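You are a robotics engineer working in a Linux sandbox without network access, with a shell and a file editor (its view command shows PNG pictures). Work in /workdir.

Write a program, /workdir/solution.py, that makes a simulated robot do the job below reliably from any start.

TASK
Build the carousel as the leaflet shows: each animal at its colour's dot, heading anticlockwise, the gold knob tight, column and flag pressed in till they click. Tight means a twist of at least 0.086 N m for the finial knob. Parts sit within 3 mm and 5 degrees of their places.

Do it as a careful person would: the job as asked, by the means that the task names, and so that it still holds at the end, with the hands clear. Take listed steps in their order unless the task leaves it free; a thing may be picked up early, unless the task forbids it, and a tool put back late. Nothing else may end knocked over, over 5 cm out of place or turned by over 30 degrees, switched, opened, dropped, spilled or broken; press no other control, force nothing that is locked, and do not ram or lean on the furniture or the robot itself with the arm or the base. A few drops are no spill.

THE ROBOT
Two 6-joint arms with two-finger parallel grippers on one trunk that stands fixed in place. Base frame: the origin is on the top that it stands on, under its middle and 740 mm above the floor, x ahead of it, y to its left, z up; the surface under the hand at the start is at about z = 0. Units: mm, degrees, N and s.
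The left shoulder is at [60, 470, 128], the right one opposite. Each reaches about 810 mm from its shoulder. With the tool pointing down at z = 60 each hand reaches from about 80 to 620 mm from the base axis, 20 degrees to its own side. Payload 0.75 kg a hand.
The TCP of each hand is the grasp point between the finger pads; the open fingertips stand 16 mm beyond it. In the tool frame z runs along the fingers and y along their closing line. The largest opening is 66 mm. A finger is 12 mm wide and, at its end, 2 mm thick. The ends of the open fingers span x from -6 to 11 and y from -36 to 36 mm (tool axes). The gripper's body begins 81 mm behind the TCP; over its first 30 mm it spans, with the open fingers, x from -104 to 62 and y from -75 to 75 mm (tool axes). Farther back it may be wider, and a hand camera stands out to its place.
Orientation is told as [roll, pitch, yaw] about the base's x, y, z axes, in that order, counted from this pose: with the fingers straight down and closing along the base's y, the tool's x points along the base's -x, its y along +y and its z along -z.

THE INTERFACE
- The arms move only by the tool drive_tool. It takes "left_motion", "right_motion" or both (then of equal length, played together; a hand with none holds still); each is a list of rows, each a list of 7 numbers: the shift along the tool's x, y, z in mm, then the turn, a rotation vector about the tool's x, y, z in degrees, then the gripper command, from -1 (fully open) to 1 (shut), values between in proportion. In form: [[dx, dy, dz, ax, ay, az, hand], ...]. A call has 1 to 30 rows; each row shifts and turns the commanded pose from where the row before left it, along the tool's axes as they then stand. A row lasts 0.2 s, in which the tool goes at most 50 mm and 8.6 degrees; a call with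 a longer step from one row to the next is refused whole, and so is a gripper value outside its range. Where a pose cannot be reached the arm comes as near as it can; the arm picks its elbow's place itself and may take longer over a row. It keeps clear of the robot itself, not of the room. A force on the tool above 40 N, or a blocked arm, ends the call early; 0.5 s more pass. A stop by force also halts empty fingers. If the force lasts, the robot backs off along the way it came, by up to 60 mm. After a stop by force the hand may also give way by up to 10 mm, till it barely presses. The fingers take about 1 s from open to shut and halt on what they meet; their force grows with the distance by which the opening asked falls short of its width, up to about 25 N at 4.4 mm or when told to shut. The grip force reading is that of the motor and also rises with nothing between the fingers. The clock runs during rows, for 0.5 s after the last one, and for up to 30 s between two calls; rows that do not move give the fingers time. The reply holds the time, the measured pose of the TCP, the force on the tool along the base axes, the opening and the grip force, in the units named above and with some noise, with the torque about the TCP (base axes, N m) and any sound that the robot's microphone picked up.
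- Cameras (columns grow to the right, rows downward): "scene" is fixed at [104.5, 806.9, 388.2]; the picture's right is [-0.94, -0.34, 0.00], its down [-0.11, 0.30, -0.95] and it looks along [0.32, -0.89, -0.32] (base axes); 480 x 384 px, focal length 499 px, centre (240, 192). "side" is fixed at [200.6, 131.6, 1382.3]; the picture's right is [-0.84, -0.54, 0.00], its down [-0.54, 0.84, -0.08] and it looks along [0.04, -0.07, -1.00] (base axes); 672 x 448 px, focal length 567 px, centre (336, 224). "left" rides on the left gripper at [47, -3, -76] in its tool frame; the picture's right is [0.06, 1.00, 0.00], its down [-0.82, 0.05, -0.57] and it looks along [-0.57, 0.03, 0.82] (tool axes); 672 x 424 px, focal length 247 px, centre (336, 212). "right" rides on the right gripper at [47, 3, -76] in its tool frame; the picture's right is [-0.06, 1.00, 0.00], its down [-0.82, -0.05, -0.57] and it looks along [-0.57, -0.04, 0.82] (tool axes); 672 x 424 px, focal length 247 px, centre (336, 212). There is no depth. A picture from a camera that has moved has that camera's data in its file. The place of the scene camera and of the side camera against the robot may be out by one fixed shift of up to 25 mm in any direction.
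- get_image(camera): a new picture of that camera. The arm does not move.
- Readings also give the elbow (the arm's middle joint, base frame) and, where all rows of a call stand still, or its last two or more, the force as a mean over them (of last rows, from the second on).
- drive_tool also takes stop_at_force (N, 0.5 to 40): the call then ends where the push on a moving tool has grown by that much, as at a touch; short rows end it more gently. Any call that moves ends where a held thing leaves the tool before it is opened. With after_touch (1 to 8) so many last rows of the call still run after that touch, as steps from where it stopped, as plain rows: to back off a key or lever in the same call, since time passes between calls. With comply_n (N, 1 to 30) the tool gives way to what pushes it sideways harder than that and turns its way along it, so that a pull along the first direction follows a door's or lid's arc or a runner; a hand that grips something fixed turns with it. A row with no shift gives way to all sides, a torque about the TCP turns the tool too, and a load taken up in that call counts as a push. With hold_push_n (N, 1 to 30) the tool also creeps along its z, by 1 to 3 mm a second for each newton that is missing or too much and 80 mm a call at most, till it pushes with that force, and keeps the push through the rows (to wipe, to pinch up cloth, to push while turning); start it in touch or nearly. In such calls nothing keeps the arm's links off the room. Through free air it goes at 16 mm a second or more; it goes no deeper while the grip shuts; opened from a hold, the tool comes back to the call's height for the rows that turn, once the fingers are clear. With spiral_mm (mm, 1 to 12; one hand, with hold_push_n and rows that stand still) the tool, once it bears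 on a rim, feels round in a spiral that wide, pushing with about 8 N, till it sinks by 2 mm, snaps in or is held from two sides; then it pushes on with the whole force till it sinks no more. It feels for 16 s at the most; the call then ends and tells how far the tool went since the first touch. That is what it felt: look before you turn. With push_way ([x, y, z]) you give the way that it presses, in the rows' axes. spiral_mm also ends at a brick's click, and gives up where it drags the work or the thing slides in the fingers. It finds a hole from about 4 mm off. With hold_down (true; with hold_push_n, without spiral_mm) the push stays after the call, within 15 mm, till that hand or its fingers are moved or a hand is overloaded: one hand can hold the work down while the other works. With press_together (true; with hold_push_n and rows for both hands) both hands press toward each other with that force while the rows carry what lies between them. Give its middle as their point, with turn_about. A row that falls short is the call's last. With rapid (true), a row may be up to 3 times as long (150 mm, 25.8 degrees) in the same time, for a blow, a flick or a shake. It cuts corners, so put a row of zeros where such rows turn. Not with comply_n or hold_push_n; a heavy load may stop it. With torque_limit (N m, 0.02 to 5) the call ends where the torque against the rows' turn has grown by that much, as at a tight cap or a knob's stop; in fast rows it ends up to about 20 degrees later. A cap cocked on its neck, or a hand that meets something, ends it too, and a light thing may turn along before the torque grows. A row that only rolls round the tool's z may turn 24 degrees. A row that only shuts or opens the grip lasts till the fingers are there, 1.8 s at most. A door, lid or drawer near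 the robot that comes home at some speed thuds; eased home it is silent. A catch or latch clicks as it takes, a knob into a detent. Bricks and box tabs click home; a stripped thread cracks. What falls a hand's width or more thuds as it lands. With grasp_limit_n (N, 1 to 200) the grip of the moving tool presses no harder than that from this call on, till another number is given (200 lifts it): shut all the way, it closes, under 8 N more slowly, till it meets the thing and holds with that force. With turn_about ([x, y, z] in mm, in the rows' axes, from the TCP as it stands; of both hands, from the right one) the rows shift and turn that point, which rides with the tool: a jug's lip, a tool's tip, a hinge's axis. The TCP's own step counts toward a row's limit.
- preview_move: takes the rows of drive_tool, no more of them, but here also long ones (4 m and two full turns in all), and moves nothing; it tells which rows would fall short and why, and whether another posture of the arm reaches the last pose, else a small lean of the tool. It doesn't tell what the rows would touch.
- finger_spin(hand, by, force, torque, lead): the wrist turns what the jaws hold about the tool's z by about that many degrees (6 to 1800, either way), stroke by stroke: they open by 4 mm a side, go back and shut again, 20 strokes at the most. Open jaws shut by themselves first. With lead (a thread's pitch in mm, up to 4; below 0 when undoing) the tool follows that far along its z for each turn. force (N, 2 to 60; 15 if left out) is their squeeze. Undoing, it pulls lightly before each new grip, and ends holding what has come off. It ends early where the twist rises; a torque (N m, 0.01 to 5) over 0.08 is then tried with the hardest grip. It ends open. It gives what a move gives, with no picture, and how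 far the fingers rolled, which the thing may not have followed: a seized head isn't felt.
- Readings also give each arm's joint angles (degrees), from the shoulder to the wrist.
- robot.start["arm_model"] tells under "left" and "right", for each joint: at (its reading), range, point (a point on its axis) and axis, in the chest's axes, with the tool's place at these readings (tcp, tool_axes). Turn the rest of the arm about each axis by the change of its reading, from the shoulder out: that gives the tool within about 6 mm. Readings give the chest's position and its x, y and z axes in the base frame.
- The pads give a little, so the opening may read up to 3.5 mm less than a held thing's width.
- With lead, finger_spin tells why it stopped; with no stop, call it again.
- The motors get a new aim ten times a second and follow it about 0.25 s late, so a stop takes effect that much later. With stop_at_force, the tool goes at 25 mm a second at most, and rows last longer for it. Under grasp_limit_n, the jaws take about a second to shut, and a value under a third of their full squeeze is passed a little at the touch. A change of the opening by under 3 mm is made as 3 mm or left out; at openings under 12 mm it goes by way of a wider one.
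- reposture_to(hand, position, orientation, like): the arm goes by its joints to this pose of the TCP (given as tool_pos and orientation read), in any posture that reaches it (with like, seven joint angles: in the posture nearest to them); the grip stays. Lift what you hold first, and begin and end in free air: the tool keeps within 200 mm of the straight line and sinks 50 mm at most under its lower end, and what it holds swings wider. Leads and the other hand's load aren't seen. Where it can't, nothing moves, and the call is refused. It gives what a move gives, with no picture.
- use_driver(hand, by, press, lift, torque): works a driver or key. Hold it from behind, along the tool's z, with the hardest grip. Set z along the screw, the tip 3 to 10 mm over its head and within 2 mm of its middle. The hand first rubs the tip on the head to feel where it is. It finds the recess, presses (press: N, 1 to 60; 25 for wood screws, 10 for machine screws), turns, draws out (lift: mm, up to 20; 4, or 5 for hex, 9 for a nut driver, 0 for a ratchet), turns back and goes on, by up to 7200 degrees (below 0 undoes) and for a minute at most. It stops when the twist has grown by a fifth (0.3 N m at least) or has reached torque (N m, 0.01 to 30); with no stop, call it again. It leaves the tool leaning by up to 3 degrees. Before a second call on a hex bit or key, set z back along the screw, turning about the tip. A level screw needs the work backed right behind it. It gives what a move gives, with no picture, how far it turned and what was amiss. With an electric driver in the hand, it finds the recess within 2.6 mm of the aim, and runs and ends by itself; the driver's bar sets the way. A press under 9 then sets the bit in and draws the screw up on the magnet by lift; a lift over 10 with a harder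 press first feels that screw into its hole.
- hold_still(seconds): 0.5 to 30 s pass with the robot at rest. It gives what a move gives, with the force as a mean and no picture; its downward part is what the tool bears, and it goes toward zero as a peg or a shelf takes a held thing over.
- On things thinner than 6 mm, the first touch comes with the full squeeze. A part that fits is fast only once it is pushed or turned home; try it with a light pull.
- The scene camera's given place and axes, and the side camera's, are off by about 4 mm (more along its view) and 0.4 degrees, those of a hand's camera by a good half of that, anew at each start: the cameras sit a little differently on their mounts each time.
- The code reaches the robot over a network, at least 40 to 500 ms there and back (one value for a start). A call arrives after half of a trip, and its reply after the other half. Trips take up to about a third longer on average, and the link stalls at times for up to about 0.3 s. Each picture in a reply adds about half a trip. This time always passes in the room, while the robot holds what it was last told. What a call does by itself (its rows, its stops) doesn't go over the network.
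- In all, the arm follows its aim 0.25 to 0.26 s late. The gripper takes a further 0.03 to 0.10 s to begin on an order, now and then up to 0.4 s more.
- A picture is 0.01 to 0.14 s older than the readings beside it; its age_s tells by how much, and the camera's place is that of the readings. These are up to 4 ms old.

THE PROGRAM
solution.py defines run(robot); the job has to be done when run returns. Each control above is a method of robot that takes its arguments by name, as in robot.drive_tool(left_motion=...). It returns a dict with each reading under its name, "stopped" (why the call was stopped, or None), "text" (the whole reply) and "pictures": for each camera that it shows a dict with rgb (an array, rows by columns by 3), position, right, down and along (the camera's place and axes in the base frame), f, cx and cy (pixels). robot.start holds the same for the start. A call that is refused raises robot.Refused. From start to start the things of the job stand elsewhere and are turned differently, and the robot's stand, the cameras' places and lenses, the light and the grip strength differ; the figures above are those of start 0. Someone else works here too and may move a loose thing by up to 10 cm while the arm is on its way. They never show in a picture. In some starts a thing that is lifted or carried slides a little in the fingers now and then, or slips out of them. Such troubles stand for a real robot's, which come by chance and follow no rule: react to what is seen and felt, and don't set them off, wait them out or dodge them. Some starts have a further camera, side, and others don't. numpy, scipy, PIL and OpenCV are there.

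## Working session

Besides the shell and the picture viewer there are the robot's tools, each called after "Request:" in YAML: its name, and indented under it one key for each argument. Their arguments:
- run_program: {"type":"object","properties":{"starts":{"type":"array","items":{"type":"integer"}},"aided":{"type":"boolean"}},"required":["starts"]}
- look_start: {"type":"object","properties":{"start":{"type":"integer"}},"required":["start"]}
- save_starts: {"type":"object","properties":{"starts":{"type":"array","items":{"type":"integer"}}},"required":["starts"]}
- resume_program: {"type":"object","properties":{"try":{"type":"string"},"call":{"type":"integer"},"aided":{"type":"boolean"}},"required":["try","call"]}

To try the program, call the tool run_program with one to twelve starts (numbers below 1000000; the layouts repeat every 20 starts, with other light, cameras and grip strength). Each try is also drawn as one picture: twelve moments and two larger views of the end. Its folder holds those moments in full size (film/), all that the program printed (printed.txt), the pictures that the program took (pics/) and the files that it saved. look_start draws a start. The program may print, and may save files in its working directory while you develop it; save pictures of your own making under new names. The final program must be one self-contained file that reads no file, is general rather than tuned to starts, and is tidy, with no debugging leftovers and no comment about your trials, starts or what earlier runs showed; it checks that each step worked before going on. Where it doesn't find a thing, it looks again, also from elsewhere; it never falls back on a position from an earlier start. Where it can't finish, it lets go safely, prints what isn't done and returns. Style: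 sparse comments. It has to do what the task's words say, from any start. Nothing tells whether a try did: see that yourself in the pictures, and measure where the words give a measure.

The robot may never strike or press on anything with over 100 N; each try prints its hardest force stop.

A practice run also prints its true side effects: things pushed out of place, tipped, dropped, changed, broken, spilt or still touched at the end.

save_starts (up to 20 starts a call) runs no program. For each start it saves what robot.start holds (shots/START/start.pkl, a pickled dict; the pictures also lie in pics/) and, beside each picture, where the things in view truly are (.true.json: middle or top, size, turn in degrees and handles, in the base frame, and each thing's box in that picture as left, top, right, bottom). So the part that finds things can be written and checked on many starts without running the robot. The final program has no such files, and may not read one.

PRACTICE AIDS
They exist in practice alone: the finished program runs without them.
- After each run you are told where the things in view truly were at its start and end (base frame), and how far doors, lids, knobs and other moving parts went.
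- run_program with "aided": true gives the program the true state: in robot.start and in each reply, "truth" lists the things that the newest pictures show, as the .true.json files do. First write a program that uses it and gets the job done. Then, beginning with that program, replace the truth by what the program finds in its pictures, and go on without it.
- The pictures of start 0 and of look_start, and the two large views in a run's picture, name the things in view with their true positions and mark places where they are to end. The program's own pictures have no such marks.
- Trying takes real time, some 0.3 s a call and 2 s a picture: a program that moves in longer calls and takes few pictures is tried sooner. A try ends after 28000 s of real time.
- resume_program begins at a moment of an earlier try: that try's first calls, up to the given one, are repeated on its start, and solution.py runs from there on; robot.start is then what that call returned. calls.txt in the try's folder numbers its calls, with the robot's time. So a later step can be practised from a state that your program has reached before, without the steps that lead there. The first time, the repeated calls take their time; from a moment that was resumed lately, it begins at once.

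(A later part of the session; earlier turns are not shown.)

```bash
cd /workdir/dev; cat task.py
```

```text
from plan import *


# ---------------------------------------------------------------- finding the parts

SWEEP = ((10, 55, 0, 0), (45, 55, 0, 0), (-25, 60, -60, -50), (25, 70, -80, 40), (-5, 45, 20, -90), (55, 50, -30, 60))


def lose(part):
    part.found, part.missed, part.built, part.views = False, True, False, 0


def sweep(rig, hand, parts, centre, fallen=False):
    """Looks at a region from one side after another till each of these parts has shown twice."""
    park(rig.other(hand))
    for turn, down, x, y in SWEEP:
        unsure = [part for part in parts if not part.found or part.views < 2]
        if not unsure:
            break
        target = centre + [x, y * hand.side, 0]
        if all(part.found for part in unsure):
            target = np.mean([part.T[:3, 3] for part in unsure], 0)
        if not overlook(hand, target, turn, down, 300, 20):
            continue
        view = rig.view(hand)
        see(rig, view, rig.plinth)
        for part in rig.parts:
            seen = see(rig, view, part) if part.found and not part.built else None
            part.views += bool(seen)
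            if seen is False and part.views < 2 and part in parts:
                lose(part)
        for part in parts:
            if not part.found:
                seek(rig, view, part, centre, fallen)
    return all(part.found and part.views > 1 for part in parts)


def seek(rig, view, part, centre, fallen):
    rests = [part.kind.standing()] + [part.kind.lying()] * (fallen and bool(part.kind.falls))
    regions = [(way, centre * [1, 1, 0] + 2 * UP, 180) for way in rests]
    if fallen and part.T[2, 3] > 12:
        regions += [(rests[0], part.T[:3, 3], 20)]
    if fallen and norm(rig.plinth.T[:2, 3] - centre[:2]) < 240:
        regions += [(way, rig.plinth.T[:3, 3] + DECK * UP, 75) for way in rests]
    if spot(rig, view, part, regions, FALLEN if fallen else MOVED):
        away = np.r_[unit((part.middle - view.node.T[:3, 3]) * [1, 1, fallen]), 0, 0, 0]
        rig.belief.loosen(part, np.outer(away, away) * 7 ** 2)
        part.play, part.views = LYING if fallen else STANDING, 1


def find_carousel(rig):
    """Goes by the plinth, or by the canopy once that hides it."""
    plinth, flat = rig.plinth, spread([40, 40, 0.3], [0.1, 0.1, 20])
    mark = rig.canopy if rig.canopy.built else plinth
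    known, above_table = plinth.T, UP * mark.T[2, 3]
    for y, hand in itertools.product((0, 120, -120), [hand for hand in rig.hands if not hand.held]):
        centre = known[:3, 3] + [0, y, 0] + above_table
        park(rig.other(hand))
        if not overlook(hand, centre, 0, 65 - 20 * (mark is not plinth), 320):
            continue
        view = rig.view(hand)
        if spot(rig, view, mark, [(mark.kind.standing(), centre, 170)], flat, 0.55):
            if mark is plinth:
                rig.votes = np.zeros(4)
                orient(rig, view, plinth)
            else:
                T, seat = mark.T, min(mark.seats, key=lambda seat: abs(yaw_of(inv(mark.T) @ known @ seat)))
                plinth.put(T @ inv(seat), STANDING)
                mark.put(T, SEATED, plinth)
            plinth.play = spread([2.5, 2.5, 0.05], [0.03, 0.03, 2])
            return
    raise Trouble('the plinth is not in sight')


def calibrate(rig, hand):
    """Views of the plinth from all round tell the arm's errors."""
    park(rig.other(hand))
    for turn, down, far in ((0, 65, 290), (45, 50, 280), (-40, 50, 280), (10, 35, 300), (-15, 80, 270)):
        if overlook(hand, rig.plinth.middle, turn, down, far):
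            view = rig.view(hand)
            if see(rig, view, rig.plinth):
                orient(rig, view, rig.plinth)
            else:
                find_carousel(rig)


def survey(rig):
    find_carousel(rig)
    for hand in rig.hands:
        calibrate(rig, hand)
        sweep(rig, hand, [part for part in rig.parts if part.side == hand.side], np.array([300, 270 * hand.side, 0]))
    for hand, y in itertools.product(rig.hands, (130, 380, 270)):
        missing = [part for part in rig.parts if part.views < 2]
        if missing:
            sweep(rig, hand, missing, np.array([280, y * hand.side, 0]))
    if not all(part.found for part in rig.parts):
        raise Trouble('not all parts are in sight')
    clouds = np.vstack([apply(part.T, part.kind.cloud) for part in rig.parts])
    rig.stock, rig.back = clouds[:, :2], max(400, clouds[:, 0].max(), rig.plinth.T[0, 3] + 90) + 15
    rig.floor = TRAY_FLOOR


def recover(rig, part):
    """Finds a part that isn't where it was, and checks on its neighbours."""
    last = part.middle * [1, 1, 0]
    near = [p for p in rig.parts if p is part or not p.built and norm(p.middle[:2] - last[:2]) < 200]
    for p in near:
        p.views = min(p.views, 1)
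    places = sorted(itertools.product((150, 340), (-420, -210, 0, 210, 420), [0]), key=lambda p: norm(p - last))
    for centre in [last, last] + places:
        centre = np.clip(centre, [150, -450, 0], [400, 450, 0])
        hand = min(rig.hands, key=lambda hand: norm(hand.chain.shoulder - centre))
        sweep(rig, hand, near, centre, True)
        near = [part]
        if part.found and part.views > 1:
            return
    raise Trouble(f'the {part.name} is not in sight')


# ---------------------------------------------------------------- taking and leaving

def fetch(rig, hand, part, grip):
    planned, far, wide = part.T, standoff(part.kind, grip), grip.width + TAKING

    def grasp():
        return (part.T if part.kind.period else turned_like(part.T, planned)) @ grip.T

    park(rig.other(hand))
    if not hand.travel(behind(grasp(), far), wide):
        raise Trouble(f'no way to the {part.name}')
    for back in (far, 20):
        hand.line(behind(grasp(), back), step=8)
        if see(rig, rig.view(hand), part) is False:
            lose(part)
        if not part.found or apart(grasp(), planned @ grip.T, 25, 25) > 1:
            hand.line(behind(hand.T, far + 15 - back))
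            raise Trouble(f'the {part.name} is not where it was')
    T = grasp()
    hand.settle(behind(T, 12), within=0.8, tries=3)
    hand.line(T, step=5)
    hand.settle(T, within=0.8, height=0.8, tries=2)
    say('   miss', hand.miss(T))
    hand.shut()
    say('   opening', hand.opening)
    if not -5 < hand.opening - grip.width < 3:
        hand.open(wide)
        hand.line(behind(hand.T, far), free=False)
        lose(part)
        raise Trouble(f'the {part.name} is not between the fingers')
    part.pieces, part.squared, part.marks = part.kind.pieces, False, 0
    part.put(hand.T @ inv(grip.T), GRIPPED, hand.frame, UP * 8)
    hand.held, hand.grip = part, grip
    hand.slack.forget(0.3)
    hand.line(above(hand.T, LIFT), step=6)
    see(rig, rig.view(hand), part)


def lower(hand, part, goal, height, mouth, step=1.2, point=0.0):
    """Lowers a part in straight steps, steering a point of its axis, to a height over the goal; False if blocked."""
    out = unit((goal[:3, 3] - hand.chain.shoulder) * [1, 1, 0])
    across, calm, pushed, pauses, last = np.cross(UP, out), 2.0, 0.0, 5, None
    while True:
        z, miss = part.T[2, 3], apply(goal, UP * point) - apply(part.T, UP * point)
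        over, sideways, down = z - goal[2, 3] - mouth, miss @ across, step
        say('   . %5.1f r%5.1f t%5.1f F %.1f' % (over, miss @ out, sideways, hand.force[2]))
        if over + mouth < height + 0.4:
            return True
        if over > 1.5:
            calm = np.clip(hand.force[2], calm, 6)
        if hand.force[2] > calm + 3 or pushed > (16 if over > 1.5 else 8):
            return False
        if 0.5 < over < 3 and norm(miss[:2]) > 0.8 and pauses:
            down, pauses = 0.3, pauses - 1
        steer = (out * np.clip(0.3 * miss @ out, -0.45, 0.45)
                 + across * np.clip(0.6 * sideways + 0.5 * (sideways - (last or sideways)), -1.2, 1.2))
        if not hand.drive([pose(steer - UP * down) @ hand.command]):
            return False
        sunk, last = z - part.T[2, 3], sideways
        pushed = 0 if sunk > 0.6 * step else pushed + down - sunk


def release(hand, part):
    hand.line(hand.T, free=False)
    hand.held = None
    part.put(part.T, LYING)
    hand.open(hand.grip.width + LEAVING)
    hand.slack.forget(0.3)
    hand.line(behind(hand.T, standoff(part.kind, hand.grip)), step=6, free=False)


def set_down(rig, hand, part, goal):
    park(rig.other(hand))
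    if not hand.travel(above(goal, 25) @ inv(part.local)):
        raise Trouble(f'no way to set the {part.name} down')
    rig.belief.loosen(part, 0.3 * part.play)
    watch(rig, part, [hand], [])
    goal = goal if part.kind.period else turned_like(goal, part.T)
    hand.line(above(goal, 9) @ inv(part.local), step=4)
    lower(hand, part, goal, -5, 2, step=1.5)
    release(hand, part)
    part.views = 2
    if see(rig, rig.view(hand), part) is False:
        lose(part)


# ---------------------------------------------------------------- mounting

PITCH, STROKE = 2.0, 270.0
ON_THREAD = spread([0.3, 0.3, 1.2], 0.7)


def vantage(rig, hand, part, goal):
    """Takes the other hand to where its camera tells most about the held part's foot over its goal."""
    other, kind, rng, space = rig.other(hand), part.kind, rig.rng, Space(rig.other(hand))
    seated, foot = goal @ inv(part.local), part.T[:3, 3]
    skin = box_points(hand_boxes(hand.opening + LEAVING), 25)
    stations = [seated, behind(seated, standoff(kind, hand.grip))]
    stations += [seated @ pose(R=rz(turn)) for turn in range(0, 360, 20) if kind is KNOB]
    space.add_partner([apply(T, skin) for T in stations] + [apply(part.T, kind.cloud)])
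    known = np.linalg.inv(rig.belief.doubt(part, rig.plinth) + spread(0.3, 0.3))
    target, options = foot - UP * 0.3 * (foot[2] - DECK), []
    for way in rng.uniform([-80, 12, 110, -15, -130], [80, 55, 250, 20, 130], (2500, 5)):
        T = aim(other, target, bearing(other, target) + way[0], *way[1:])
        if other.room(T) > 4 and space.gap(T, WIDEST) > 14:
            view, blur = Prospect(rig.lens[other.name], T @ other.camera.local), 0
            for thing, least in ((part, spread(30, 30)), (part.landmarks[-1], spread(3, 1))):
                others = rig.screens(thing, other) + [(other.boxes(WIDEST), T)]
                blur = blur + np.linalg.inv(foresee(view, thing, others, foot) + np.linalg.inv(least))
            left = np.diag(np.linalg.inv(known + np.linalg.inv(blur))) @ [1, 1, 0.3, 400, 400, 200]
            options.append((left * (1 + abs(way[4]) / 600), T))
            options[-1] += (way,)  # dbg
            if len(options) == 70:
                break
    for option in sorted(options, key=lambda option: option[0])[:6]:
        if other.travel(option[1], WIDEST, 12):
            say('   vantage', len(options), np.round(option[2]), '%.2f' % np.sqrt(option[0]))
            return True
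    return False


def watch(rig, part, hands, landmarks):
    """Brings the estimates of the carousel and the part up to date; tells whether the part showed."""
    steady, seen = [], []
    for hand in hands:
        view = rig.view(hand)
        base = [see(rig, view, rig.plinth)]
        steady += base + [see(rig, view, mark, *[rig.plinth] * (not base[0])) for mark in landmarks[1:]]
        seen.append(see(rig, view, part))
    if hand.held is part and not any(seen) and not see_slid(rig, view, part):
        raise Trouble(f'the {part.name} does not show in the hand')
    if landmarks and not any(steady):
        rig.plinth.found = False
        raise Trouble('the carousel is not where it was')
    return any(seen)


def aimed(rig, part, seat):
    """The seat in the base frame; where any turn will do, with the part's present one."""
    goal = rig.plinth.T @ seat
    return turned_like(goal, part.T) if part.spins else goal


def misfit(rig, part, seat):
    """How far the part's foot is beside and over its seat, and by how many degrees it is askew."""
    d = between(aimed(rig, part, seat), part.T)
    say('   misfit', d[:3], np.degrees(d[3:]))
    return norm(d[:2]), d[2], np.degrees(norm(d[3:]))


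def square_up(rig, hand, column, hands):
    """Finds how the column's peg is turned, from views of it at a few turns."""
    start, space = hand.T, Space(hand)
    axis = pose(column.T[:3, 3])
    for turn in (0, -18, 18):
        T = axis @ pose(R=rz(turn)) @ inv(axis) @ start
        if turn == 0 or hand.room(T) > 2 and space.gap(T, hand.opening) > 2 and hand.line(T):
            view = rig.view(hands[0])
            see(rig, view, rig.plinth)
            see(rig, view, column)
            nominal = turned_like(column.T, hand.T @ inv(hand.grip.T))
            column.marks = column.marks + peg_marks(rig, view, column, nominal)
            say('   peg', turn, PEG_TURNS[column.marks.argmax()], np.round(column.marks[::3], 1))
    column.local = inv(hand.T) @ nominal @ pose(R=rz(PEG_TURNS[column.marks.argmax()]))
    column.pieces, column.squared = [SQUARE_PEG] + COLUMN.pieces[1:], True
    rig.belief.loosen(column, np.pad(np.outer(column.local[:3, 2], column.local[:3, 2]), (3, 0)) * np.radians(2) ** 2)


def align(rig, hand, part, seat, hands):
    """Brings the part upright over the mouth of its seat, coming from above."""
    depth, rise = part.kind.depth, part.kind.rise
    for shares in ((0.6, 0.35), (0.8, 0.4), (0.8, 0.4)):
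        for share in shares:
            hand.line(above(aimed(rig, part, seat), depth + share * rise) @ inv(part.local), step=4)
            watch(rig, part, hands, part.landmarks)
            beside, _, askew = misfit(rig, part, seat)
            if askew > 15 or beside > 20:
                raise Trouble(f'the {part.name} is not held as it seemed')
        if askew < 1.3 and beside < 3:
            return
    if askew > 2.5:
        raise Trouble(f'the {part.name} cannot be held upright')


def enter(rig, hand, part, seat, hands):
    """Tries the mouth lightly, at the likeliest spot and then round it, till the foot goes in."""
    kind = part.kind
    for shift in [(0, 0), (0, 0)] + list(polar(0.9, rig.rng.uniform(0, 360) + np.array([0, 120, 240]))):
        align(rig, hand, part, seat, hands)
        goal = pose([*shift, 0]) @ aimed(rig, part, seat)
        checkpoint(rig, 'hover ' + part.name)
        if lower(hand, part, goal, kind.depth - part.bite, kind.depth):
            return goal
        say('   BLOCKED')
        withdraw(rig, hand, part, seat)
    raise Trouble(f'the {part.name} does not go in')


def withdraw(rig, hand, part, seat):
    rise = (rig.plinth.T @ seat)[2, 3] + part.kind.depth + part.kind.rise - part.T[2, 3]
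    hand.line(above(hand.T, max(rise, 0)), step=4, free=False)
    rig.belief.loosen(part, 0.3 * part.play)
    rig.belief.loosen(rig.plinth, 0.1 * rig.plinth.play)


def press(rig, hand, part, goal, force, point):
    """Pushes straight down, making up for the joints' give, till that force is read or a click is heard."""
    chain, clicks, lowest = hand.chain, rig.clicks, goal[2, 3] - 8
    J = hand.jacobian(apply(hand.tool.read @ part.local, UP * point))
    command, free = chain.joints(hand.command), np.array([0.4, 0.4, 0, 0.006, 0.006, 0.006])
    for _ in range(int(force / 2) + 4):
        if rig.clicks > clicks or hand.force[2] > force or norm(hand.force) > 36 or part.T[2, 3] < lowest:
            break
        drift = between(part.T @ pose(UP * point), goal @ pose(UP * point)) * [1, 1, 0, 1, 1, 1]
        say('   p %5.1f' % (part.T[2, 3] - goal[2, 3]), drift[:2], np.degrees(drift[3:]), hand.force)
        steer = np.clip(0.6 * (drift - np.clip(drift, -free, free)), -3 * free, 3 * free)
        command = command + np.linalg.solve(J, steer) - 2.5 * J[2] / JOINT_STIFFNESS
        if not hand.drive([chain.tool(command)]):
            break
    say('   P %5.1f' % (part.T[2, 3] - goal[2, 3]), hand.force)


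def regrip(rig, hand, knob, seat, hands):
    """Lets go of the knob, rolls the wrist back and takes it again by its middle."""
    hand.line(hand.T, free=False)
    hand.held = None
    knob.put(pose(UP * (knob.T[2, 3] - seat[2, 3])) @ aimed(rig, knob, seat), ON_THREAD, rig.plinth)
    hand.open(hand.grip.width + LEAVING + 4)
    hand.roll(-STROKE / 2 - np.degrees(hand.q[5]), 8)
    rig.belief.loosen(rig.plinth, 0.3 * rig.plinth.play)
    watch(rig, knob, hands, knob.landmarks)
    T = pose(knob.T[:3, 3] - apply(hand.T, inv(hand.grip.T)[:3, 3])) @ hand.T
    say('   regrip', hand.miss(T), 'knob over %.1f tilt %.1f' % (knob.T[2, 3] - seat[2, 3], 180 - tilt_of(hand.T)))
    hand.settle(T, within=0.9, height=1.2, tries=3)
    hand.shut(12)
    say('   opening', hand.opening, hand.miss(T))
    knob.put(knob.T, GRIPPED, hand.frame, UP * 8)
    hand.held = knob


def screw(rig, hand, knob, seat, hands):
    for stroke in range(12):
        start = hand.q[5]
        hand.roll(10, 5, PITCH, grasp_limit_n=12)
        free = hand.twist
        done = hand.roll(STROKE / 2 - np.degrees(hand.q[5]), 5, PITCH, torque_limit=0.1)
        say('   stroke', done, 'rolled %.0f' % np.degrees(hand.q[5] - start), 'twist %.2f %.2f' % (free, hand.twist), hand.force)
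        truth(rig, 'knob'); truth(rig, 'plinth')  # dbg
        if not done:
            for _ in range(14):
                hand.roll(1, 1, rest=2)
                say('   nudge %.1f twist %.2f' % (np.degrees(hand.q[5] - start), hand.twist), hand.force)
                truth(rig, 'knob'); truth(rig, 'plinth')  # dbg
            return
        regrip(rig, hand, knob, seat, hands)
    raise Trouble('the knob does not get tight')


def mount(rig, hand, part, goal):
    kind, seat = part.kind, inv(rig.plinth.T) @ goal
    park(rig.other(hand))
    if not hand.travel(above(goal, kind.depth + kind.rise) @ inv(part.local)):
        raise Trouble(f'no way to the place of the {part.name}')
    rig.belief.loosen(part, 0.3 * part.play)
    watch(rig, part, [hand], [])
    hands = [rig.other(hand), hand] if vantage(rig, hand, part, rig.plinth.T @ seat) else [hand]
    if kind is COLUMN and not part.squared:
        return square_up(rig, hand, part, hands)
    clicks, point = rig.clicks, inv(part.local)[2, 3] - 8
    try:
        goal = enter(rig, hand, part, seat, hands)
        lower(hand, part, goal, 0.5, kind.depth, 2.2, point)
        checkpoint(rig, 'in ' + part.name)
        if kind is KNOB:
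            screw(rig, hand, part, seat, hands)
        elif rig.clicks == clicks:
            press(rig, hand, part, goal, 34 if part.clicks else 6, point)
            hand.line(hand.T, free=False)
        if part.clicks and rig.clicks == clicks:
            raise Trouble(f'the {part.name} does not click')
        rig.belief.loosen(part, part.play)
        rig.belief.loosen(rig.plinth, 0.2 * rig.plinth.play)
        if kind is not KNOB and not part.clicks:
            watch(rig, part, hands, part.landmarks)
            beside, over, askew = misfit(rig, part, seat)
            if beside > 3 or over > 3 or askew > 6:
                raise Trouble(f'the {part.name} does not go home')
    except Trouble:
        if hand.held:
            part.squared = False
            withdraw(rig, hand, part, seat)
        raise
    release(hand, part)
    part.put(aimed(rig, part, seat), SEATED * (0.1 if part.clicks else 1), rig.plinth)
    part.built, part.seat = True, seat
    if not (watch(rig, part, hands, part.landmarks) and is_seated(rig, part)) and not part.clicks:
        part.put(part.T, LYING)
        lose(part)
        raise Trouble(f'the {part.name} does not sit in its place')


def is_seated(rig, part):
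    beside, over, askew = misfit(rig, part, part.seat)
    return np.hypot(beside, over) < 2.8 and askew < 4.5


# ---------------------------------------------------------------- the job

class Part(Thing):
    """It goes to any turn of its seat on the plinth that looks the same; bite is the depth that tells it has entered."""

    def __init__(self, rig, name, kind, side, seat, landmarks=(), period=None, clicks=False, bite=4.5):
        super().__init__(rig.belief, name, kind)
        period = kind.period if period is None else period
        self.side, self.clicks, self.bite, self.spins = side, clicks, bite, not period
        self.seats = [seat @ pose(R=rz(yaw)) for yaw in range(0, 360, period or 15)]
        self.landmarks, self.views = [rig.plinth, *landmarks], 0
        self.seat = self.squared = self.marks = None
        rig.things.append(self)
        rig.parts.append(self)


def lay_out(rig):
    """The parts in the leaflet's order."""
    rig.plinth = Thing(rig.belief, 'plinth', PLINTH)
    rig.plinth.local, rig.plinth.built = pose([290, 20, 0]), True
    rig.things.append(rig.plinth)
    shoulder = DECK - PEG + SHOULDER
    column = Part(rig, 'column', COLUMN, -1, pose(UP * (DECK - PEG)), period=90, clicks=True)
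    for k, (name, kind) in enumerate(ANIMALS.items()):
        Part(rig, name, kind, 1, pose([*polar(55, 90 * k), DECK - kind.depth], rz(90 * k + 90)))
    for k in range(4):
        Part(rig, 'pole', POLE, 1, pose([*polar(75, 90 * k + 45), DECK - POLE.depth]))
    canopy = rig.canopy = Part(rig, 'canopy', CANOPY, -1, pose(UP * shoulder), [column])
    knob = Part(rig, 'knob', KNOB, -1, pose(UP * (shoulder + HUB_TOP)), [column, canopy], bite=2.5)
    Part(rig, 'flag', FLAG, -1, pose(UP * (shoulder + HUB_TOP + KNOB_TOP - FLAG.depth)), [canopy, knob],
         period=0, clicks=True, bite=3.5)


def in_order(rig):
    """Within a step of the leaflet, the place farthest from the left arm comes first."""
    def near(part):
        return -norm((rig.plinth.T @ part.seats[0])[:3, 3] - rig.left.chain.shoulder)

    parts = rig.parts
    return parts[:1] + sorted(parts[1:5], key=near) + sorted(parts[5:9], key=near) + parts[9:]


def advance(rig, part):
    """Does the next thing that the part needs."""
    if not rig.plinth.found:
        return find_carousel(rig)
    if not part.found:
        return recover(rig, part)
    held = any(hand.held is part for hand in rig.hands)
    seats = [rig.plinth.T @ seat for seat in part.seats]
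    if part.kind is COLUMN and not (held and part.squared):
        seats = [seats[0] @ pose(R=rz(yaw)) for yaw in range(0, 360, 15)]
    hand, grip, goal, final = Planner(rig, part).next_move(None if held else part.T, seats)
    say('plan', part.name, hand.name, 'held' if held else 'fetch', final, goal[:3, 3], 'lean %.0f' % (180 - tilt_of(goal @ grip.T)), 't=%.0f' % rig.time)
    if not held:
        fetch(rig, hand, part, grip)
    elif final:
        mount(rig, hand, part, goal)
    else:
        set_down(rig, hand, part, goal)


def build(rig, parts):
    for part in parts:
        troubles = 0
        for _ in range(30):
            if part.built or troubles > 7:
                break
            try:
                advance(rig, part)
            except Trouble as trouble:
                say('TROUBLE', trouble)
                troubles += 1
        if not part.built:
            return
        checkpoint(rig, 'done ' + part.name)
```

```bash
cd /workdir/dev; cat motion.py
```

```text
from world import *


# ---------------------------------------------------------------- hands

WIDEST = 66.0
TALLEST = 175.0
WOBBLE = spread(0.25, 0.08)
JOINT_STIFFNESS = np.array([800, 250, 275, 100, 125, 10]) * 1000.0


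class Trouble(Exception):
    """A step didn't go as meant."""


def hand_boxes(opening):
    """Low and high corners of boxes round the gripper in its tool frame; the fingers come first."""
    boxes = []
    for z0, z1, x, inner, outer in ((12, 16, 7, 0, 4), (6, 12, 9, 0, 6), (-6, 6, 13, 0, 11), (-20, -6, 18, 1, 16),
                                    (-36, -20, 24, 1, 20), (-72, -36, 29, 2, 24)):
        boxes += [(-x, opening / 2 + inner, z0, x, opening / 2 + outer, z1),
                  (-x, -opening / 2 - outer, z0, x, -opening / 2 - inner, z1)]
    boxes += [(-25, -76, -100, 20, 76, -71), (-40, -32, -225, 34, 32, -100),
              (-115, -24, -138, -40, 24, -91), (20, -13, -93, 63, 13, -70)]
    return np.array(boxes, float).reshape(-1, 2, 3)


def box_points(boxes, step):
    points = []
    for lo, hi in boxes:
        ticks = [np.linspace(a, b, int((b - a) / step) + 2) for a, b in zip(lo, hi)]
        grid = np.stack(np.meshgrid(*ticks), -1).reshape(-1, 3)
        points.append(grid[((grid == lo) | (grid == hi)).any(1)])
    return np.vstack(points)


def box_distance(boxes, X):
    X = X[(abs(X - [-25, 0, -105]) < [120, 106, 150]).all(1)]
    d = abs(X[:, None] - boxes.mean(1)) - (boxes[:, 1] - boxes[:, 0]) / 2
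    return (np.linalg.norm(np.maximum(d, 0), axis=-1) + np.minimum(d.max(-1), 0)).min(initial=99)


def tool_reading(reply, name):
    turn = Rotation.from_euler('xyz', reply[name + '_orientation'], degrees=True)
    return pose(reply[name + '_tool_pos'], turn.as_matrix() @ DOWN_POSE)


class Slack:
    """How far each joint rests behind its command: a bias, and friction against its last way."""

    def __init__(self):
        friction = np.radians([0.13, 0.8, 0.42, 0.1, 0.25, 0.2])
        self.x = np.c_[np.zeros(6), friction]
        self.P = np.array([np.diag([0.005 ** 2, (0.4 * f) ** 2]) for f in friction])
        self.noise = (0.001 + 0.12 * friction) ** 2

    def lead(self, way):
        return self.x[:, 0] + way * self.x[:, 1]

    def forget(self, deg):
        self.P[:, 0, 0] += np.radians(deg) ** 2

    def learn(self, way, lag, moved):
        for j in np.flatnonzero(abs(way) > 0.9):
            h = np.array([1, way[j]])
            miss = lag[j] - h @ self.x[j]
            self.P[j] += np.diag([0.5, 0.1]) * self.noise[j]
            if moved[j] * way[j] > 0.001 or miss * way[j] > 0:
                gain = self.P[j] @ h / (h @ self.P[j] @ h + self.noise[j])
                self.x[j] += gain * miss
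                self.P[j] -= np.outer(gain, h @ self.P[j])
        self.x[:, 1] = np.clip(self.x[:, 1], 0.0005, 0.04)


class Hand:
    def __init__(self, rig, name):
        start = rig.robot.start
        self.rig, self.name = rig, name
        self.chain = Chain(start['arm_model'][name], np.array(start['chest position']))
        self.side = np.sign(self.chain.shoulder[1])
        self.tool = Tool(rig.belief, self.chain)
        self.tool.set(tool_reading(start, name))
        self.frame = Node(rig.belief, WOBBLE, None, self.tool)
        self.mount = inv(self.tool.read) @ picture_pose(start['pictures'][name])
        self.camera = Node(rig.belief, spread(2.5, 0.3), self.mount, self.frame)
        self.slack = Slack()
        self.command, self.jaws, self.trail, self.held, self.grip = self.tool.read, -1.0, [], None, None
        self.note(start)

    def note(self, reply):
        self.reads(tool_reading(reply, self.name))
        self.opening = reply[self.name + '_opening']
        self.force = np.array(reply[self.name + '_contact_force'])
        self.twist = -self.tool.read[:3, 2] @ reply[self.name + '_wrist_torque']
        self.posture = {'position': list(reply[self.name + '_tool_pos']),
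                        'orientation': list(reply[self.name + '_orientation']),
                        'like': list(reply[self.name + '_joint angles'])}

    def reads(self, T):
        """What the arm's model misses is drawn afresh as the arm moves."""
        keep = 0.98 * np.exp(-apart(self.tool.read, T, 60, 15))
        self.frame.local = blend(np.eye(4), self.frame.local, keep)
        self.rig.belief.loosen(self.frame, WOBBLE * (1 - keep ** 2), keep)
        self.tool.set(T)

    @property
    def T(self):
        return self.frame.T

    @property
    def q(self):
        return self.chain.joints(self.tool.read)

    @staticmethod
    @functools.lru_cache(20)
    def boxes(opening):
        return [block(*box.T.ravel(), HAND) for box in hand_boxes(opening)]

    def joints_for(self, T):
        return self.chain.joints(self.tool.reading_for(T @ inv(self.frame.local)))

    def room(self, T):
        """Degrees to spare in the joints with the tool at T."""
        rough = self.chain.room(self.chain.joints(T))
        return self.chain.room(self.joints_for(T)) if rough > -16 else rough

    def drive(self, commands, rest=0, **options):
        """Plays commanded poses, one a row where they are close enough; False if it was cut short."""
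        poses, last = [], self.command
        for T in commands:
            n = int(np.ceil(max(apart(last, T, 45, 8), 1)))
            poses += [blend(last, T, (i + 1) / n) for i in range(n)]
            last = T
        poses += [last] * rest
        for i in range(0, len(poses), 30):
            steps = [inv(A) @ B for A, B in zip([self.command] + poses[i:], poses[i:i + 30])]
            rows = [[float(v) for v in (*D[:3, 3], *np.degrees(rotvec(D[:3, :3])), self.jaws)] for D in steps]
            reply = self.rig.call('drive_tool', **{self.name + '_motion': rows}, **options)
            self.command = poses[i:i + 30][-1]
            cut = reply['stopped'] or 'out of reach' in reply['text']
            if 'now the measured one' in reply['text']:
                self.command = self.tool.read
            elif cut:
                self.stay()
            self.check_load(reply['text'])
            if cut:
                self.slack.forget(0.4)
                return False
        return True

    def check_load(self, text):
        if self.held and ('left the tool' in text or self.opening < 3):
            part, self.held = self.held, None
            part.put(part.T, part.play)
            part.found = part.missed = False
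            raise Trouble(f'the {part.name} slipped out')

    def stay(self):
        """Makes the present pose the commanded one."""
        self.command = self.tool.read
        self.rig.call('reposture_to', hand=self.name, **self.posture)

    def jacobian(self, point):
        """How each joint shifts a point that rides with the tool, and turns the tool."""
        points, axes, _ = self.chain.frames(self.q)
        return np.r_[np.cross(axes, point - points).T, axes.T]

    def follow(self, path, rest=1, free=True, **options):
        """Goes through joint poses, with each joint's command leading by its friction."""
        trail, way, commands = [self.q], np.zeros(6), []
        for q in path:
            way = np.clip(way + (q - trail[-1]) / np.radians([0.03, 0.05, 0.05, 0.08, 0.08, 0.15]), -1, 1)
            commands.append(self.chain.tool(q + self.slack.lead(way)))
            trail.append(q)
        done = self.drive(commands, rest, **options)
        if done and free:
            self.slack.learn(way, self.chain.joints(self.command) - self.q, self.q - trail[0])
        return done

    def line(self, T, step=12.0, **options):
        start = self.T
        n = int(np.ceil(max(apart(start, T, step, 5), 1)))
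        return self.follow([self.joints_for(blend(start, T, (i + 1) / n)) for i in range(n)], **options)

    def roll(self, by, step, lead=0.0, **options):
        """Turns the wrist alone, by that step a row, and advances by the lead with each turn."""
        turns = np.linspace(0, by, int(np.ceil(abs(by) / step)) + 1)[1:]
        return self.drive([self.command @ pose(UP * lead * turn / 360, rz(turn)) for turn in turns], **options)

    def miss(self, T, point=(0, 0, 0)):
        return apply(T, point) - apply(self.T, point)

    def settle(self, T, point=(0, 0, 0), within=0.5, height=1.5, tries=5):
        """Brings the tool to T till that point of its frame is close enough to its place."""
        for _ in range(tries):
            miss = self.miss(T, point)
            if norm(miss[:2]) < within and abs(miss[2]) < height and norm(between(self.T, T)[3:]) < 0.012:
                return True
            if not self.line(T):
                return False
        return norm(self.miss(T, point)) < 2 * (within + height)

    def open(self, width):
        self.jaws = float(np.clip(1 - 2 * width / WIDEST, -1, 1))
        self.drive([], 1, grasp_limit_n=200)

    def shut(self, force=200):
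        self.jaws = 1.0
        self.drive([], 1, grasp_limit_n=force)

    def travel(self, T, opening=None, margin=10.0):
        """Goes to T round whatever is in the way; False where no way is found or it is cut short."""
        route = Space(self).route(self.q, self.joints_for(T), max(opening or 0, self.opening), margin)
        if route is None:
            return False
        self.trail = route
        if opening is not None:
            self.jaws = float(np.clip(1 - 2 * opening / WIDEST, -1, 1))
        path = []
        for a, b in zip(route, route[1:]):
            n = int(np.ceil(1.4 * strides(self.chain, a, b, 34 if self.held else 42, 7.5))) + 1
            s = (np.arange(n) + 1) / n
            path += [a + (b - a) * share for share in s * s * (3 - 2 * s)]
        return self.follow(path, rest=2)


def strides(chain, a, b, mm, deg):
    way = [chain.tool(a + (b - a) * s) for s in np.linspace(0, 1, 4)]
    return sum(apart(A, B, mm, deg) for A, B in zip(way, way[1:]))


def post(at, radius, height):
    return np.array([[*(polar(radius, a) + at), z] for a in range(0, 360, 20) for z in range(0, height, 20)])


class Space:
    """What a hand has to keep clear of."""
    CORNERS = np.array(list(itertools.product((0, 1), repeat=3)))

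    def __init__(self, hand, skip=(), alone=False):
        self.hand, rig = hand, hand.rig
        things = [t for t in rig.things if (t.found or t.missed) and t is not hand.held and t not in skip]
        self.points = np.vstack([apply(t.T, t.kind.cloud) for t in things] + [rig.fixtures])
        other = rig.other(hand)
        away = UP * 2000 * alone
        joints = other.chain.frames(other.q)[0] + away
        self.partner = apply(other.T, box_points(hand_boxes(other.opening), 25)) + away
        self.partner_links = np.linspace(joints[2], joints[3], 10)
        self.add_partner([])

    def add_partner(self, clouds):
        self.partner = np.vstack([self.partner, *clouds])
        self.tree = cKDTree(np.vstack([self.points, self.partner]))

    def gap(self, T, opening, load=None):
        """The least distance from the arm, with the tool at T, and from its load to anything else."""
        boxes, into, chain = hand_boxes(opening), inv(T), self.hand.chain
        corners = apply(T, boxes[:, self.CORNERS, range(3)].reshape(-1, 3))
        joints = chain.frames(chain.joints(T))[0]
        links = np.vstack([np.linspace(joints[2], joints[3], 10), np.linspace(joints[1], joints[2], 8)[5:]])
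        gaps = [box_distance(boxes, apply(into, self.points)),
                corners[:, 2].min() - self.hand.rig.floor + 6,
                (self.hand.rig.back + 0.55 * corners[:, 2] - corners[:, 0]).min() * 0.85,
                box_distance(boxes, apply(into, self.partner)) - 14,
                np.linalg.norm(corners[:, None] - self.partner_links, axis=-1).min() - 60,
                self.tree.query(links, distance_upper_bound=90)[0].min() - 45,
                np.linalg.norm(links[:, None] - self.partner_links, axis=-1).min() - 105]
        if load is not None:
            X = apply(T, load)
            gaps += [self.tree.query(X, distance_upper_bound=30)[0].min() - 1.5, X[:, 2].min() - 16]
        return min(gaps + [30])

    def route(self, start, goal, opening, margin):
        """Joint poses from start to goal between which the way is clear, from a growing roadmap."""
        hand, chain, rng = self.hand, self.hand.chain, self.hand.rig.rng
        load = apply(hand.held.local, hand.held.kind.cloud[::3]) if hand.held else None

        def gap(q):
            return self.gap(hand.tool.model(chain.tool(q))[0], opening, load)

        ends = [(chain.tool(q)[:3, 3], min(gap(q), margin) - 1.5) for q in (start, goal)]

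        def free(q):
            p = chain.tool(q)[:3, 3]
            return gap(q) >= min([margin + 6] + [g + 0.12 * norm(p - e) for e, g in ends])

        def clear(a, b):
            shares = np.linspace(0, 1, int(strides(chain, a, b, 12, 6)) + 3)[1:-1]
            return all(free(a + (b - a) * s) for s in rng.permutation(shares))

        def moved(q, by):
            T = chain.tool(q)
            for lean in (0, 10, 20, 30):
                swing = rot(np.radians(lean) * np.r_[np.sin(q[0]), -np.cos(q[0]), 0])
                there = chain.joints(pose(T[:3, 3] + by, swing @ T[:3, :3]))
                if chain.room(there) > 0:
                    return there

        nodes, known = [start, goal], {}
        for wave in range(12):
            marks = np.array([np.r_[chain.tool(q)[:3, 3], 200 * q[3:]] for q in nodes])
            cost = np.linalg.norm(marks[:, None] - marks, axis=-1) + 60
            while True:
                for (i, j), good in known.items():
                    cost[i, j] = cost[j, i] = cost[i, j] if good else 0
                before, way = dijkstra(cost, indices=1, return_predecessors=True)[1], [0]
                if before[0] < 0:
                    break
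                while way[-1] != 1:
                    way.append(before[way[-1]])
                for leg in zip(way, way[1:]):
                    known[leg] = leg in known or clear(nodes[leg[0]], nodes[leg[1]])
                    if not known[leg]:
                        break
                else:
                    return [nodes[i] for i in way]
            fresh = [moved(start + (goal - start) * rng.uniform(0.2, 0.8), rng.normal(size=3) * 50 + UP * 90)]
            if wave == 2:
                fresh += hand.trail + [np.r_[goal[:3], start[3:]], np.r_[start[:3], goal[3:]]]
            if wave > 3:
                fresh += [moved(start + (goal - start) * rng.uniform(size=6), rng.normal(size=3) * 60 + UP * 60)]
            for q in (start, goal):
                back = -chain.tool(q)[:3, 2] * rng.uniform(20, 120)
                fresh += [moved(q, UP * (45, 100, 160, 20)[wave % 4] + rng.normal(size=3) * 4 * wave),
                          moved(q, back + rng.normal(size=3) * 10 * wave + UP * 20)]
            nodes += [q for q in fresh if q is not None and free(q)]


class Rig:
    """The robot, and what it believes about itself and the things."""

    def __init__(self, robot):
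        self.robot, self.belief, self.rng = robot, Belief(), np.random.default_rng(0)
        self.left, self.right = Hand(self, 'left'), Hand(self, 'right')
        self.hands = self.left, self.right
        self.fixtures = np.vstack([post((0, 0), 55, 500)] + [post(h.chain.shoulder[:2], 70, 150) for h in self.hands])
        self.things, self.parts, self.clicks, self.votes = [], [], 0, np.zeros(4)
        self.back, self.floor, self.lens = 415.0, TALLEST, {}
        self.plinth = self.canopy = self.stock = None

    def other(self, hand):
        return self.right if hand is self.left else self.left

    def call(self, control, **arguments):
        try:
            reply = getattr(self.robot, control)(**arguments)
        except self.robot.Refused as refusal:
            raise Trouble(f'{control} was refused: {refusal}')
        heard = ' '.join(line for line in reply['text'].splitlines() if line.startswith('heard'))
        self.clicks += 'snap' in heard or 'click' in heard
        for hand in self.hands:
            if hand.name + '_tool_pos' in reply:
                hand.note(reply)
        return reply

    def view(self, hand):
        picture = self.call('get_image', camera=hand.name)['pictures'][hand.name]
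        hand.reads(picture_pose(picture) @ inv(hand.mount))
        self.lens[hand.name] = View(picture, hand.camera)
        return self.lens[hand.name]

    def screens(self, thing, but=None):
        """Whatever may hide a thing or stand behind it."""
        return ([(t.pieces, t.T) for t in self.things if t.found and t is not thing]
                + [(hand.boxes(round(hand.opening)), hand.T) for hand in self.hands if hand is not but])
```

```bash
cd /workdir/dev; cat kit.py plan.py
```

```text
from kin import *


# ---------------------------------------------------------------- the kit

ANY, BLACK, HOLE, WOOD, RED, WHITE, YELLOW, GOLD, BLUE, PALE, GREEN, MOSS, ORANGE, HAND, BAND = range(15)
VAGUE = (BAND,)
SHADES = np.log(12 + np.array([
    (185, 165, 138), (35, 32, 30), (85, 55, 30), (220, 170, 105), (150, 30, 28), (205, 192, 172), (200, 150, 22),
    (165, 118, 38), (45, 82, 132), (110, 130, 145), (95, 155, 108), (45, 85, 52), (195, 88, 30), (30, 27, 24),
    (170, 90, 50)], float))


def contrast(a, b):
    """Weights on log RGB that tell paint b from paint a, mostly by hue, and the step to expect."""
    step = SHADES[b] - SHADES[a]
    grey = step.mean(-1, keepdims=True)
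    dark = np.isin(a, (BLACK, HOLE, MOSS, HAND)) | np.isin(b, (BLACK, HOLE, MOSS, HAND))
    weights = unit(np.where(dark[:, None], grey + 0 * step, step - 0.85 * grey))
    vague = np.isin(a, VAGUE) | np.isin(b, VAGUE)
    return weights, np.where(vague, 0, (weights * step).sum(-1))


class Grip:
    """A way to hold a part: the tool's pose in the part's frame; final if the part can be mounted so."""

    def __init__(self, T, width, cost, final):
        self.T, self.width, self.cost, self.final = T, width, cost, final


def grips(points, pad, width, best, leans, headings=range(0, 360, 15), final=True):
    """The earlier points and the leans near the best one are preferred."""
    return [Grip(behind(leaning(point, heading, lean), pad), width, 0.5 * i + abs(abs(lean) - best) / 20, final)
            for i, point in enumerate(points) for heading in headings for lean in leans]


ON_END, X_UP, Y_UP, Y_DOWN, UPSIDE_DOWN = (rot(np.radians(turn)) for turn in
                                           ((0, 0, 0), (0, -90, 0), (90, 0, 0), (-90, 0, 0), (180, 0, 0)))


class Kind:
    """A part's shape and how to handle it.

    It looks the same after a turn by period (0: round) and much the same after the twins' turns. It takes the
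    upright grips where it stands and the side grips where it lies in one of its falls. Depth is how far it sinks
    into its seat, and rise how far over the seat's mouth it is brought first.
    """

    def __init__(self, pieces, period, twins=(), span=None, step=15, holder=(), upright=(), falls=(), side=(),
                 stands=True, depth=0.0, rise=25.0):
        self.pieces, self.holder, self.period, self.step = pieces, list(holder), period, step
        self.twins, self.span = [pose(R=rz(yaw)) for yaw in twins], span or period or 1
        self.upright_grips, self.side_grips, self.falls, self.stands = upright, side, falls, stands
        self.depth, self.rise = depth, rise
        cloud = np.vstack([piece.points() for piece in pieces])
        self.cloud = cloud[np.unique(np.rint(cloud / 3.5), axis=0, return_index=True)[1]]
        self.middle = UP * cloud[:, 2].max() / 2
        self.hull = cloud[ConvexHull(cloud).vertices]

    def resting(self, R):
        """That attitude, on the ground and with the part's middle over the origin."""
        return pose(-np.r_[(R @ self.middle)[:2], (self.hull @ R[2]).min()], R)

    def standing(self):
        return [pose(R=rz(yaw)) for yaw in np.arange(0, self.span, self.step)]

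    def lying(self):
        return [self.resting(rz(yaw) @ R) for R in self.falls for yaw in range(0, 360, 15)]


DECK = 40.0
TRAY_FLOOR = 4.0
DOTS = ORANGE, GREEN, BLACK, BLUE


def plinth():
    rim, square, long, wide, hole, dot = 89.4, 11.3, 18.3, 7.2, 5.3, 7.9
    pieces = [Cone(90, 90, 0, DECK - 0.15, BAND), Cone(rim, rim, DECK - 0.15, DECK, WOOD),
              block(-square, square, -square, square, DECK, DECK + 0.05, HOLE)]
    for k, paint in enumerate(DOTS):
        pieces += [Cone(dot, dot, DECK + 0.25, DECK + 0.45, paint, polar(76, 90 * k)),
                   Cone(hole, hole, DECK, DECK + 0.05, HOLE, polar(75, 90 * k + 45)),
                   Plate([rect(55 - wide, 55 + wide, -long, long) @ rz(90 * k)[:2, :2].T], DECK, DECK + 0.05, HOLE)]
    return pieces


def animal(paint, shapes, mark, marks):
    """Heads along x, with the origin under the middle of its tab."""
    long, wide, thick = 17.4, 6.8, 7.0
    legs = [rect(-18.0, -9.4, 21, 40), rect(4.9, 13.8, 21, 40)]
    pieces = ([block(-long, long, -wide, wide, 0, 20.7, paint)]
              + [Plate([shape], -thick, thick, paint, 'xzy') for shape in legs + shapes]
              + [Plate([shape], y, y + 0.15, mark, 'xzy') for shape in marks for y in (-thick - 0.15, thick)])
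    rails = [block(-17, 17, y, y + 5, 0, 8, BAND) for y in (-12.5, 7.5)]
    ways = [grip for heading, side in ((0, 1), (180, -1)) for lean in range(-40, 56, 5)
            for grip in grips([(-2 - 6 * side * np.sign(lean), 0, 47)], 8, 2 * thick, 30, [lean], [heading])]
    by_tab = [grip for y in (-1, 1) for lean, z in ((45, 6), (50, 7), (55, 8), (90, 10), (-90, 10))
              for grip in grips([(0, 1.5 * y * (lean == abs(lean)), z)], 16, 2 * long, 50, [lean], [-90 * y], False)]
    return Kind(pieces, 360, twins=[180], holder=rails, upright=ways, falls=(Y_UP, Y_DOWN), side=by_tab, depth=18.0)


def tiger():
    return animal(ORANGE, [bar(-11.2, 45.2, 7.9, 45.2, 9.0), oval(17.6, 54.3, 10.0, 8.9), oval(13.7, 64.0, 3.0),
                           bar(-17.8, 47.4, -25.3, 54.6, 2.5), bar(-25.1, 53.9, -25.2, 64.0, 2.5)],
                  BLACK, [rect(-13.3, -10.6, 44.0, 52.8) + [7 * k, 0] for k in range(3)])


def elephant():
    return animal(BLUE, [oval(-3.1, 46.5, 18.6, 14.8), oval(14.7, 54.4, 10.9, 10.9), bar(23.2, 52.0, 26.9, 33.8, 3.4)],
                  PALE, [oval(8.8, 52.6, 6.0, 9.1)])


def turtle():
    spots = [oval(-13.9 + 11 * k, 37.4, 4.4) for k in range(3)] + [oval(-7.9 + 10 * k, 48.3, 4.4) for k in range(2)]
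    return animal(GREEN, [oval(-2.9, 28.7, 21.9, 28.4)[:17], oval(23.0, 45.3, 6.8, 5.4),
                          bar(13.3, 31.7, 22.1, 43.2, 3.3)], MOSS, spots)


def tapir():
    return animal(BLACK, [oval(-3.4, 46.7, 19.4, 13.4), oval(16.7, 48.1, 9.5, 7.1), bar(22.5, 47.6, 27.3, 41.2, 2.9),
                          oval(12.5, 59.8, 2.8, 4.3)],
                  WHITE, [oval(-9.3, 48.7, 11.9, 10.1)])


STRIPES = 26.9 + 15.1 * np.arange(-1, 6)
ASLANT = 45, 55, 70, 90, -45, -55, -70, -90


def pole():
    pieces = ([Cone(5, 5, 0, 112, WHITE), Cone(5, 2.2, 112, 118, WHITE)]
              + [Cone(5.05, 5.05, z - 3.5, z + 3.5, RED) for z in STRIPES[1:-1]])
    return Kind(pieces, 0, holder=[Cone(9, 9, 0, 22, BAND)], stands=False, depth=18.0,
                upright=grips([(0, 0, 75), (0, 0, 95)], 4, 10, 35, (20, 35, 50)), falls=[X_UP],
                side=[grip for lean in ASLANT
                      for grip in grips([(0, 0, 75)], 15.5 if abs(lean) < 60 else 13, 10, 55, [lean], [0, 180])])


PEG, SHOULDER, HUB_TOP, KNOB_TOP = 17.6, 103.6, 39.6, 23.6
SQUARE_PEG = block(-10.9, 10.9, -10.9, 10.9, 0, PEG, WOOD)


def column():
    """Its peg stays a vague round till its turn is known."""
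    body, flange, dowel = 12.9, 15.9, 6.0
    pieces = [Cone(15, 15, 0, PEG, BAND), Cone(flange, flange, PEG, 25.6, YELLOW), Cone(body, body, 20, 98, YELLOW),
              Cone(flange, flange, 95.9, SHOULDER, YELLOW), Cone(dowel, dowel, SHOULDER, 155.2, WOOD)]
    return Kind(pieces, 0, holder=[Cone(19, 19, 0, 16, BAND)], depth=PEG,
                upright=grips([(0, 0, SHOULDER + 12)], 8, 2 * dowel, 15, (5, 15, 25)),
                falls=[X_UP], side=grips([(0, 0, 55)], 8, 2 * body, 50, ASLANT, [0, 180]))


def canopy():
    a = np.linspace(0, 360, 96, endpoint=False)
    holes = [oval(*polar(75, 45 + 90 * k), 6.2) for k in range(4)]
    stripes = 8, -11.25, 22.5, WHITE
    plate, knee, waist, hub, bore = 8.0, 40.6, 15.1, 16.8, 6.4
    pieces = [Plate([polar(85.6 + 4.0 * abs(np.cos(np.radians(6 * a))), a)] + holes, 0, plate, RED),
              Cone(62.8, knee, plate, waist, RED, sectors=stripes), Cone(knee, 15, waist, 28.9, RED, sectors=stripes),
              Cone(hub, hub, 26, HUB_TOP, RED), Cone(bore, bore, 39.65, 39.75, BLACK)]
    ways = grips([(0, 0, 35)], 11, 2 * hub, 10, (0, 10, 20, 30))
    return Kind(pieces, 90, twins=[45], span=45, step=5, upright=ways, depth=51.6, rise=18)


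def knob():
    base, rim, neck, bore = 14.9, 11.8, 11.0, 3.6
    pieces = [Cone(base, base, 0, rim, GOLD), Cone(base, 13.6, rim, 15.0, GOLD), Cone(neck, neck, 12, KNOB_TOP, GOLD),
              Cone(bore, bore, 23.65, 23.75, BLACK)]
    ways = (grips([(0, 0, 8)], 12, 2 * base, 0, (0, 3, 6))
            + grips([(0, 0, 9)], 10, 2 * base, 15, (15, 30), final=False))
    aslant = (grips([(0, 0, 8)], 13, 2 * base, 50, (50, 90, -90), (0, 180), final=False)
              + grips([(0, 0, 7)], 11, 2 * base, 130, (130, -130), range(0, 360, 30), final=False))
    return Kind(pieces, 0, upright=ways, falls=(X_UP, UPSIDE_DOWN), side=aslant, depth=12.0, rise=14)


def flag():
    collar, stick, half, low = 7.8, 2.5, 1.5, 7.6
    pieces = [Cone(3, 3, 0, low, WOOD), Cone(collar, collar, low, 18.4, BLUE), Cone(stick, stick, 17, 47.2, WOOD),
              Plate([[(2, 30.6), (25.0, 38.0), (2, 45.6)]], -half, half, BLUE, 'xzy')]
    return Kind(pieces, 360, step=24, holder=[Cone(8, 8, 0, 7, BAND)], stands=False, depth=low, rise=18,
                upright=grips([(0, 0, 16)], 12, 2 * collar, 20, (10, 20, 30, 40)),
                falls=(Y_UP, Y_DOWN), side=grips([(0, 0, 15.5)], 13.5, 2 * collar, 50, ASLANT, range(60, 301, 15)))


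PLINTH = Kind(plinth(), 360, span=90, step=6)
ANIMALS = {'tiger': tiger(), 'turtle': turtle(), 'tapir': tapir(), 'elephant': elephant()}
COLUMN, POLE, CANOPY, KNOB, FLAG = column(), pole(), canopy(), knob(), flag()
from sight import *


# ---------------------------------------------------------------- planning

LIFT = 35.0
TAKING, LEAVING = 18.0, 8.0
NO_MOVE = np.inf, None, None, None


def standoff(kind, grip):
    """How far the tool has to stay back from a grip for the part to be clear of the fingers."""
    X = apply(inv(grip.T), kind.cloud)
    return max(35.0, 26 - X[abs(X[:, 0]) < 25, 2].min())


@functools.cache
def clear_grips(kind, upright):
    """The grips that the fingers come to without brushing the part."""
    def clear(grip):
        X, boxes = apply(inv(grip.T), kind.cloud), hand_boxes(grip.width + LEAVING)
        return min(box_distance(boxes, X + UP * back) for back in range(0, 60, 6)) > 1.5

    return [grip for grip in (kind.upright_grips if upright else kind.side_grips) if clear(grip)]


class Planner:
    """Chooses the hand and the grip that take a part from one pose to another."""

    def __init__(self, rig, part):
        self.rig, self.part, self.kind, self.known = rig, part, part.kind, {}
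        self.spaces = {hand: Space(hand, [part], alone=True) for hand in rig.hands}

    def remembered(self, key, T, reckon):
        key = (*key, *np.rint(T[:3] * [50, 50, 50, 1]).ravel())
            self.known[key] = reckon()

    def posture(self, hand, T, rise):
        def reckon():
            q = hand.chain.joints(T)
            room = min(hand.room(T), hand.room(above(T, rise))) if hand.chain.room(q) > -8 else -1
            return max(0, 25 - room) / 15 + abs(q[3]) + abs(q[5]) / 2 if room > 0 else np.inf

        return self.remembered((hand.name, rise), T, reckon)

    def crowding(self, hand, grip, T, rise, spare):
        def reckon():
            back = standoff(self.kind, grip)
            stations = [(behind(T, back * share), grip.width + spare) for share in (0, 0.3, 0.6, 1)]
            gap = min(self.spaces[hand].gap(*station) for station in stations + [(above(T, rise), grip.width)])
            return max(0, 12 - gap) ** 2 / 25 if gap > 1 and hand.room(behind(T, back)) > 0 else np.inf

        return self.remembered((hand.name, rise, spare, grip.width), T, reckon)

    def leaving(self, hand, grip, goals, final):
        """The cheapest (cost, pose) of such goals, for a part that is held so."""
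        rise, best = self.kind.depth + self.kind.rise if final else LIFT, (np.inf, None)
        bounds = [(cost + self.posture(hand, goal @ grip.T, rise), goal) for cost, goal in goals]
        for bound, goal in sorted(bounds, key=lambda option: option[0]):
            if bound >= best[0]:
                break
            cost = bound + self.crowding(hand, grip, goal @ grip.T, rise, LEAVING)
            best = (cost, goal) if cost < best[0] else best
        return best

    def moves(self, starts, goals, final):
        """The cheapest (cost, hand, grip, goal) from each start; None stands for the part as it is held."""
        kind, part, found = self.kind, self.part, []
        leaving = functools.cache(lambda hand, grip: self.leaving(hand, grip, goals, final))
        for start in starts:
            if start is None:
                options = [(0, hand, Grip(inv(part.local), hand.grip.width, 0, hand.grip.final))
                           for hand in self.rig.hands if hand.held is part]
            else:
                ways = clear_grips(kind, bool(tilt_of(start) < 45))
                options = [(grip.cost + self.posture(hand, start @ grip.T, LIFT), hand, grip)
                           for hand in self.rig.hands for grip in ways if grip.final or not final]
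            best = NO_MOVE
            for bound, hand, grip in sorted(options, key=lambda option: option[0]):
                if bound < best[0] and (grip.final or not final):
                    cost = bound + (0 if start is None else self.crowding(hand, grip, start @ grip.T, LIFT, TAKING))
                    more, goal = leaving(hand, grip) if cost < best[0] else (np.inf, None)
                    best = (cost + more, hand, grip, goal) if cost + more < best[0] else best
            found.append(best)
        return found

    def rests(self, lying):
        """Poses in which the part could be left on bare places of the table."""
        kind, rig = self.kind, self.rig
        shapes = [pose(R=rz(yaw)) for yaw in range(0, 360, 30) if kind.stands] + (kind.lying()[::2] if lying else [])
        spots = np.array([(x, y, 0) for x in range(130, int(rig.back) - 25, 15) for y in range(-300, 301, 15)], float)
        room = np.minimum(cKDTree(rig.stock).query(spots[:, :2])[0] - 70,
                          cKDTree(self.spaces[rig.left].points[:, :2]).query(spots[:, :2])[0])
        chosen = []
        for k in np.argsort(-room):
            if len(chosen) < 5 and all(norm(spots[k] - spots[c]) > 45 for c in chosen):
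                chosen.append(k)
        return [pose(spots[k]) @ T for T in shapes for k in chosen
                if room[k] > np.linalg.norm(apply(T, kind.hull)[:, :2], axis=1).max() + 5]

    def next_move(self, start, seats):
        """(hand, grip, goal, whether that is a seat), by way of as few rests on the table as will do."""
        goals, final = [(0, seat) for seat in seats], True
        rests = self.rests(start is None or tilt_of(start) > 45)
        for _ in range(4):
            _, hand, grip, goal = self.moves([start], goals, final)[0]
            if hand:
                return hand, grip, goal, final
            costs = [move[0] for move in self.moves(rests, goals, final)]
            goals, final = [(cost, rest) for cost, rest in zip(costs, rests) if cost < np.inf], False
            rests = [rest for cost, rest in zip(costs, rests) if cost == np.inf]
        raise Trouble(f'neither hand can bring the {self.part.name} to its place')
```

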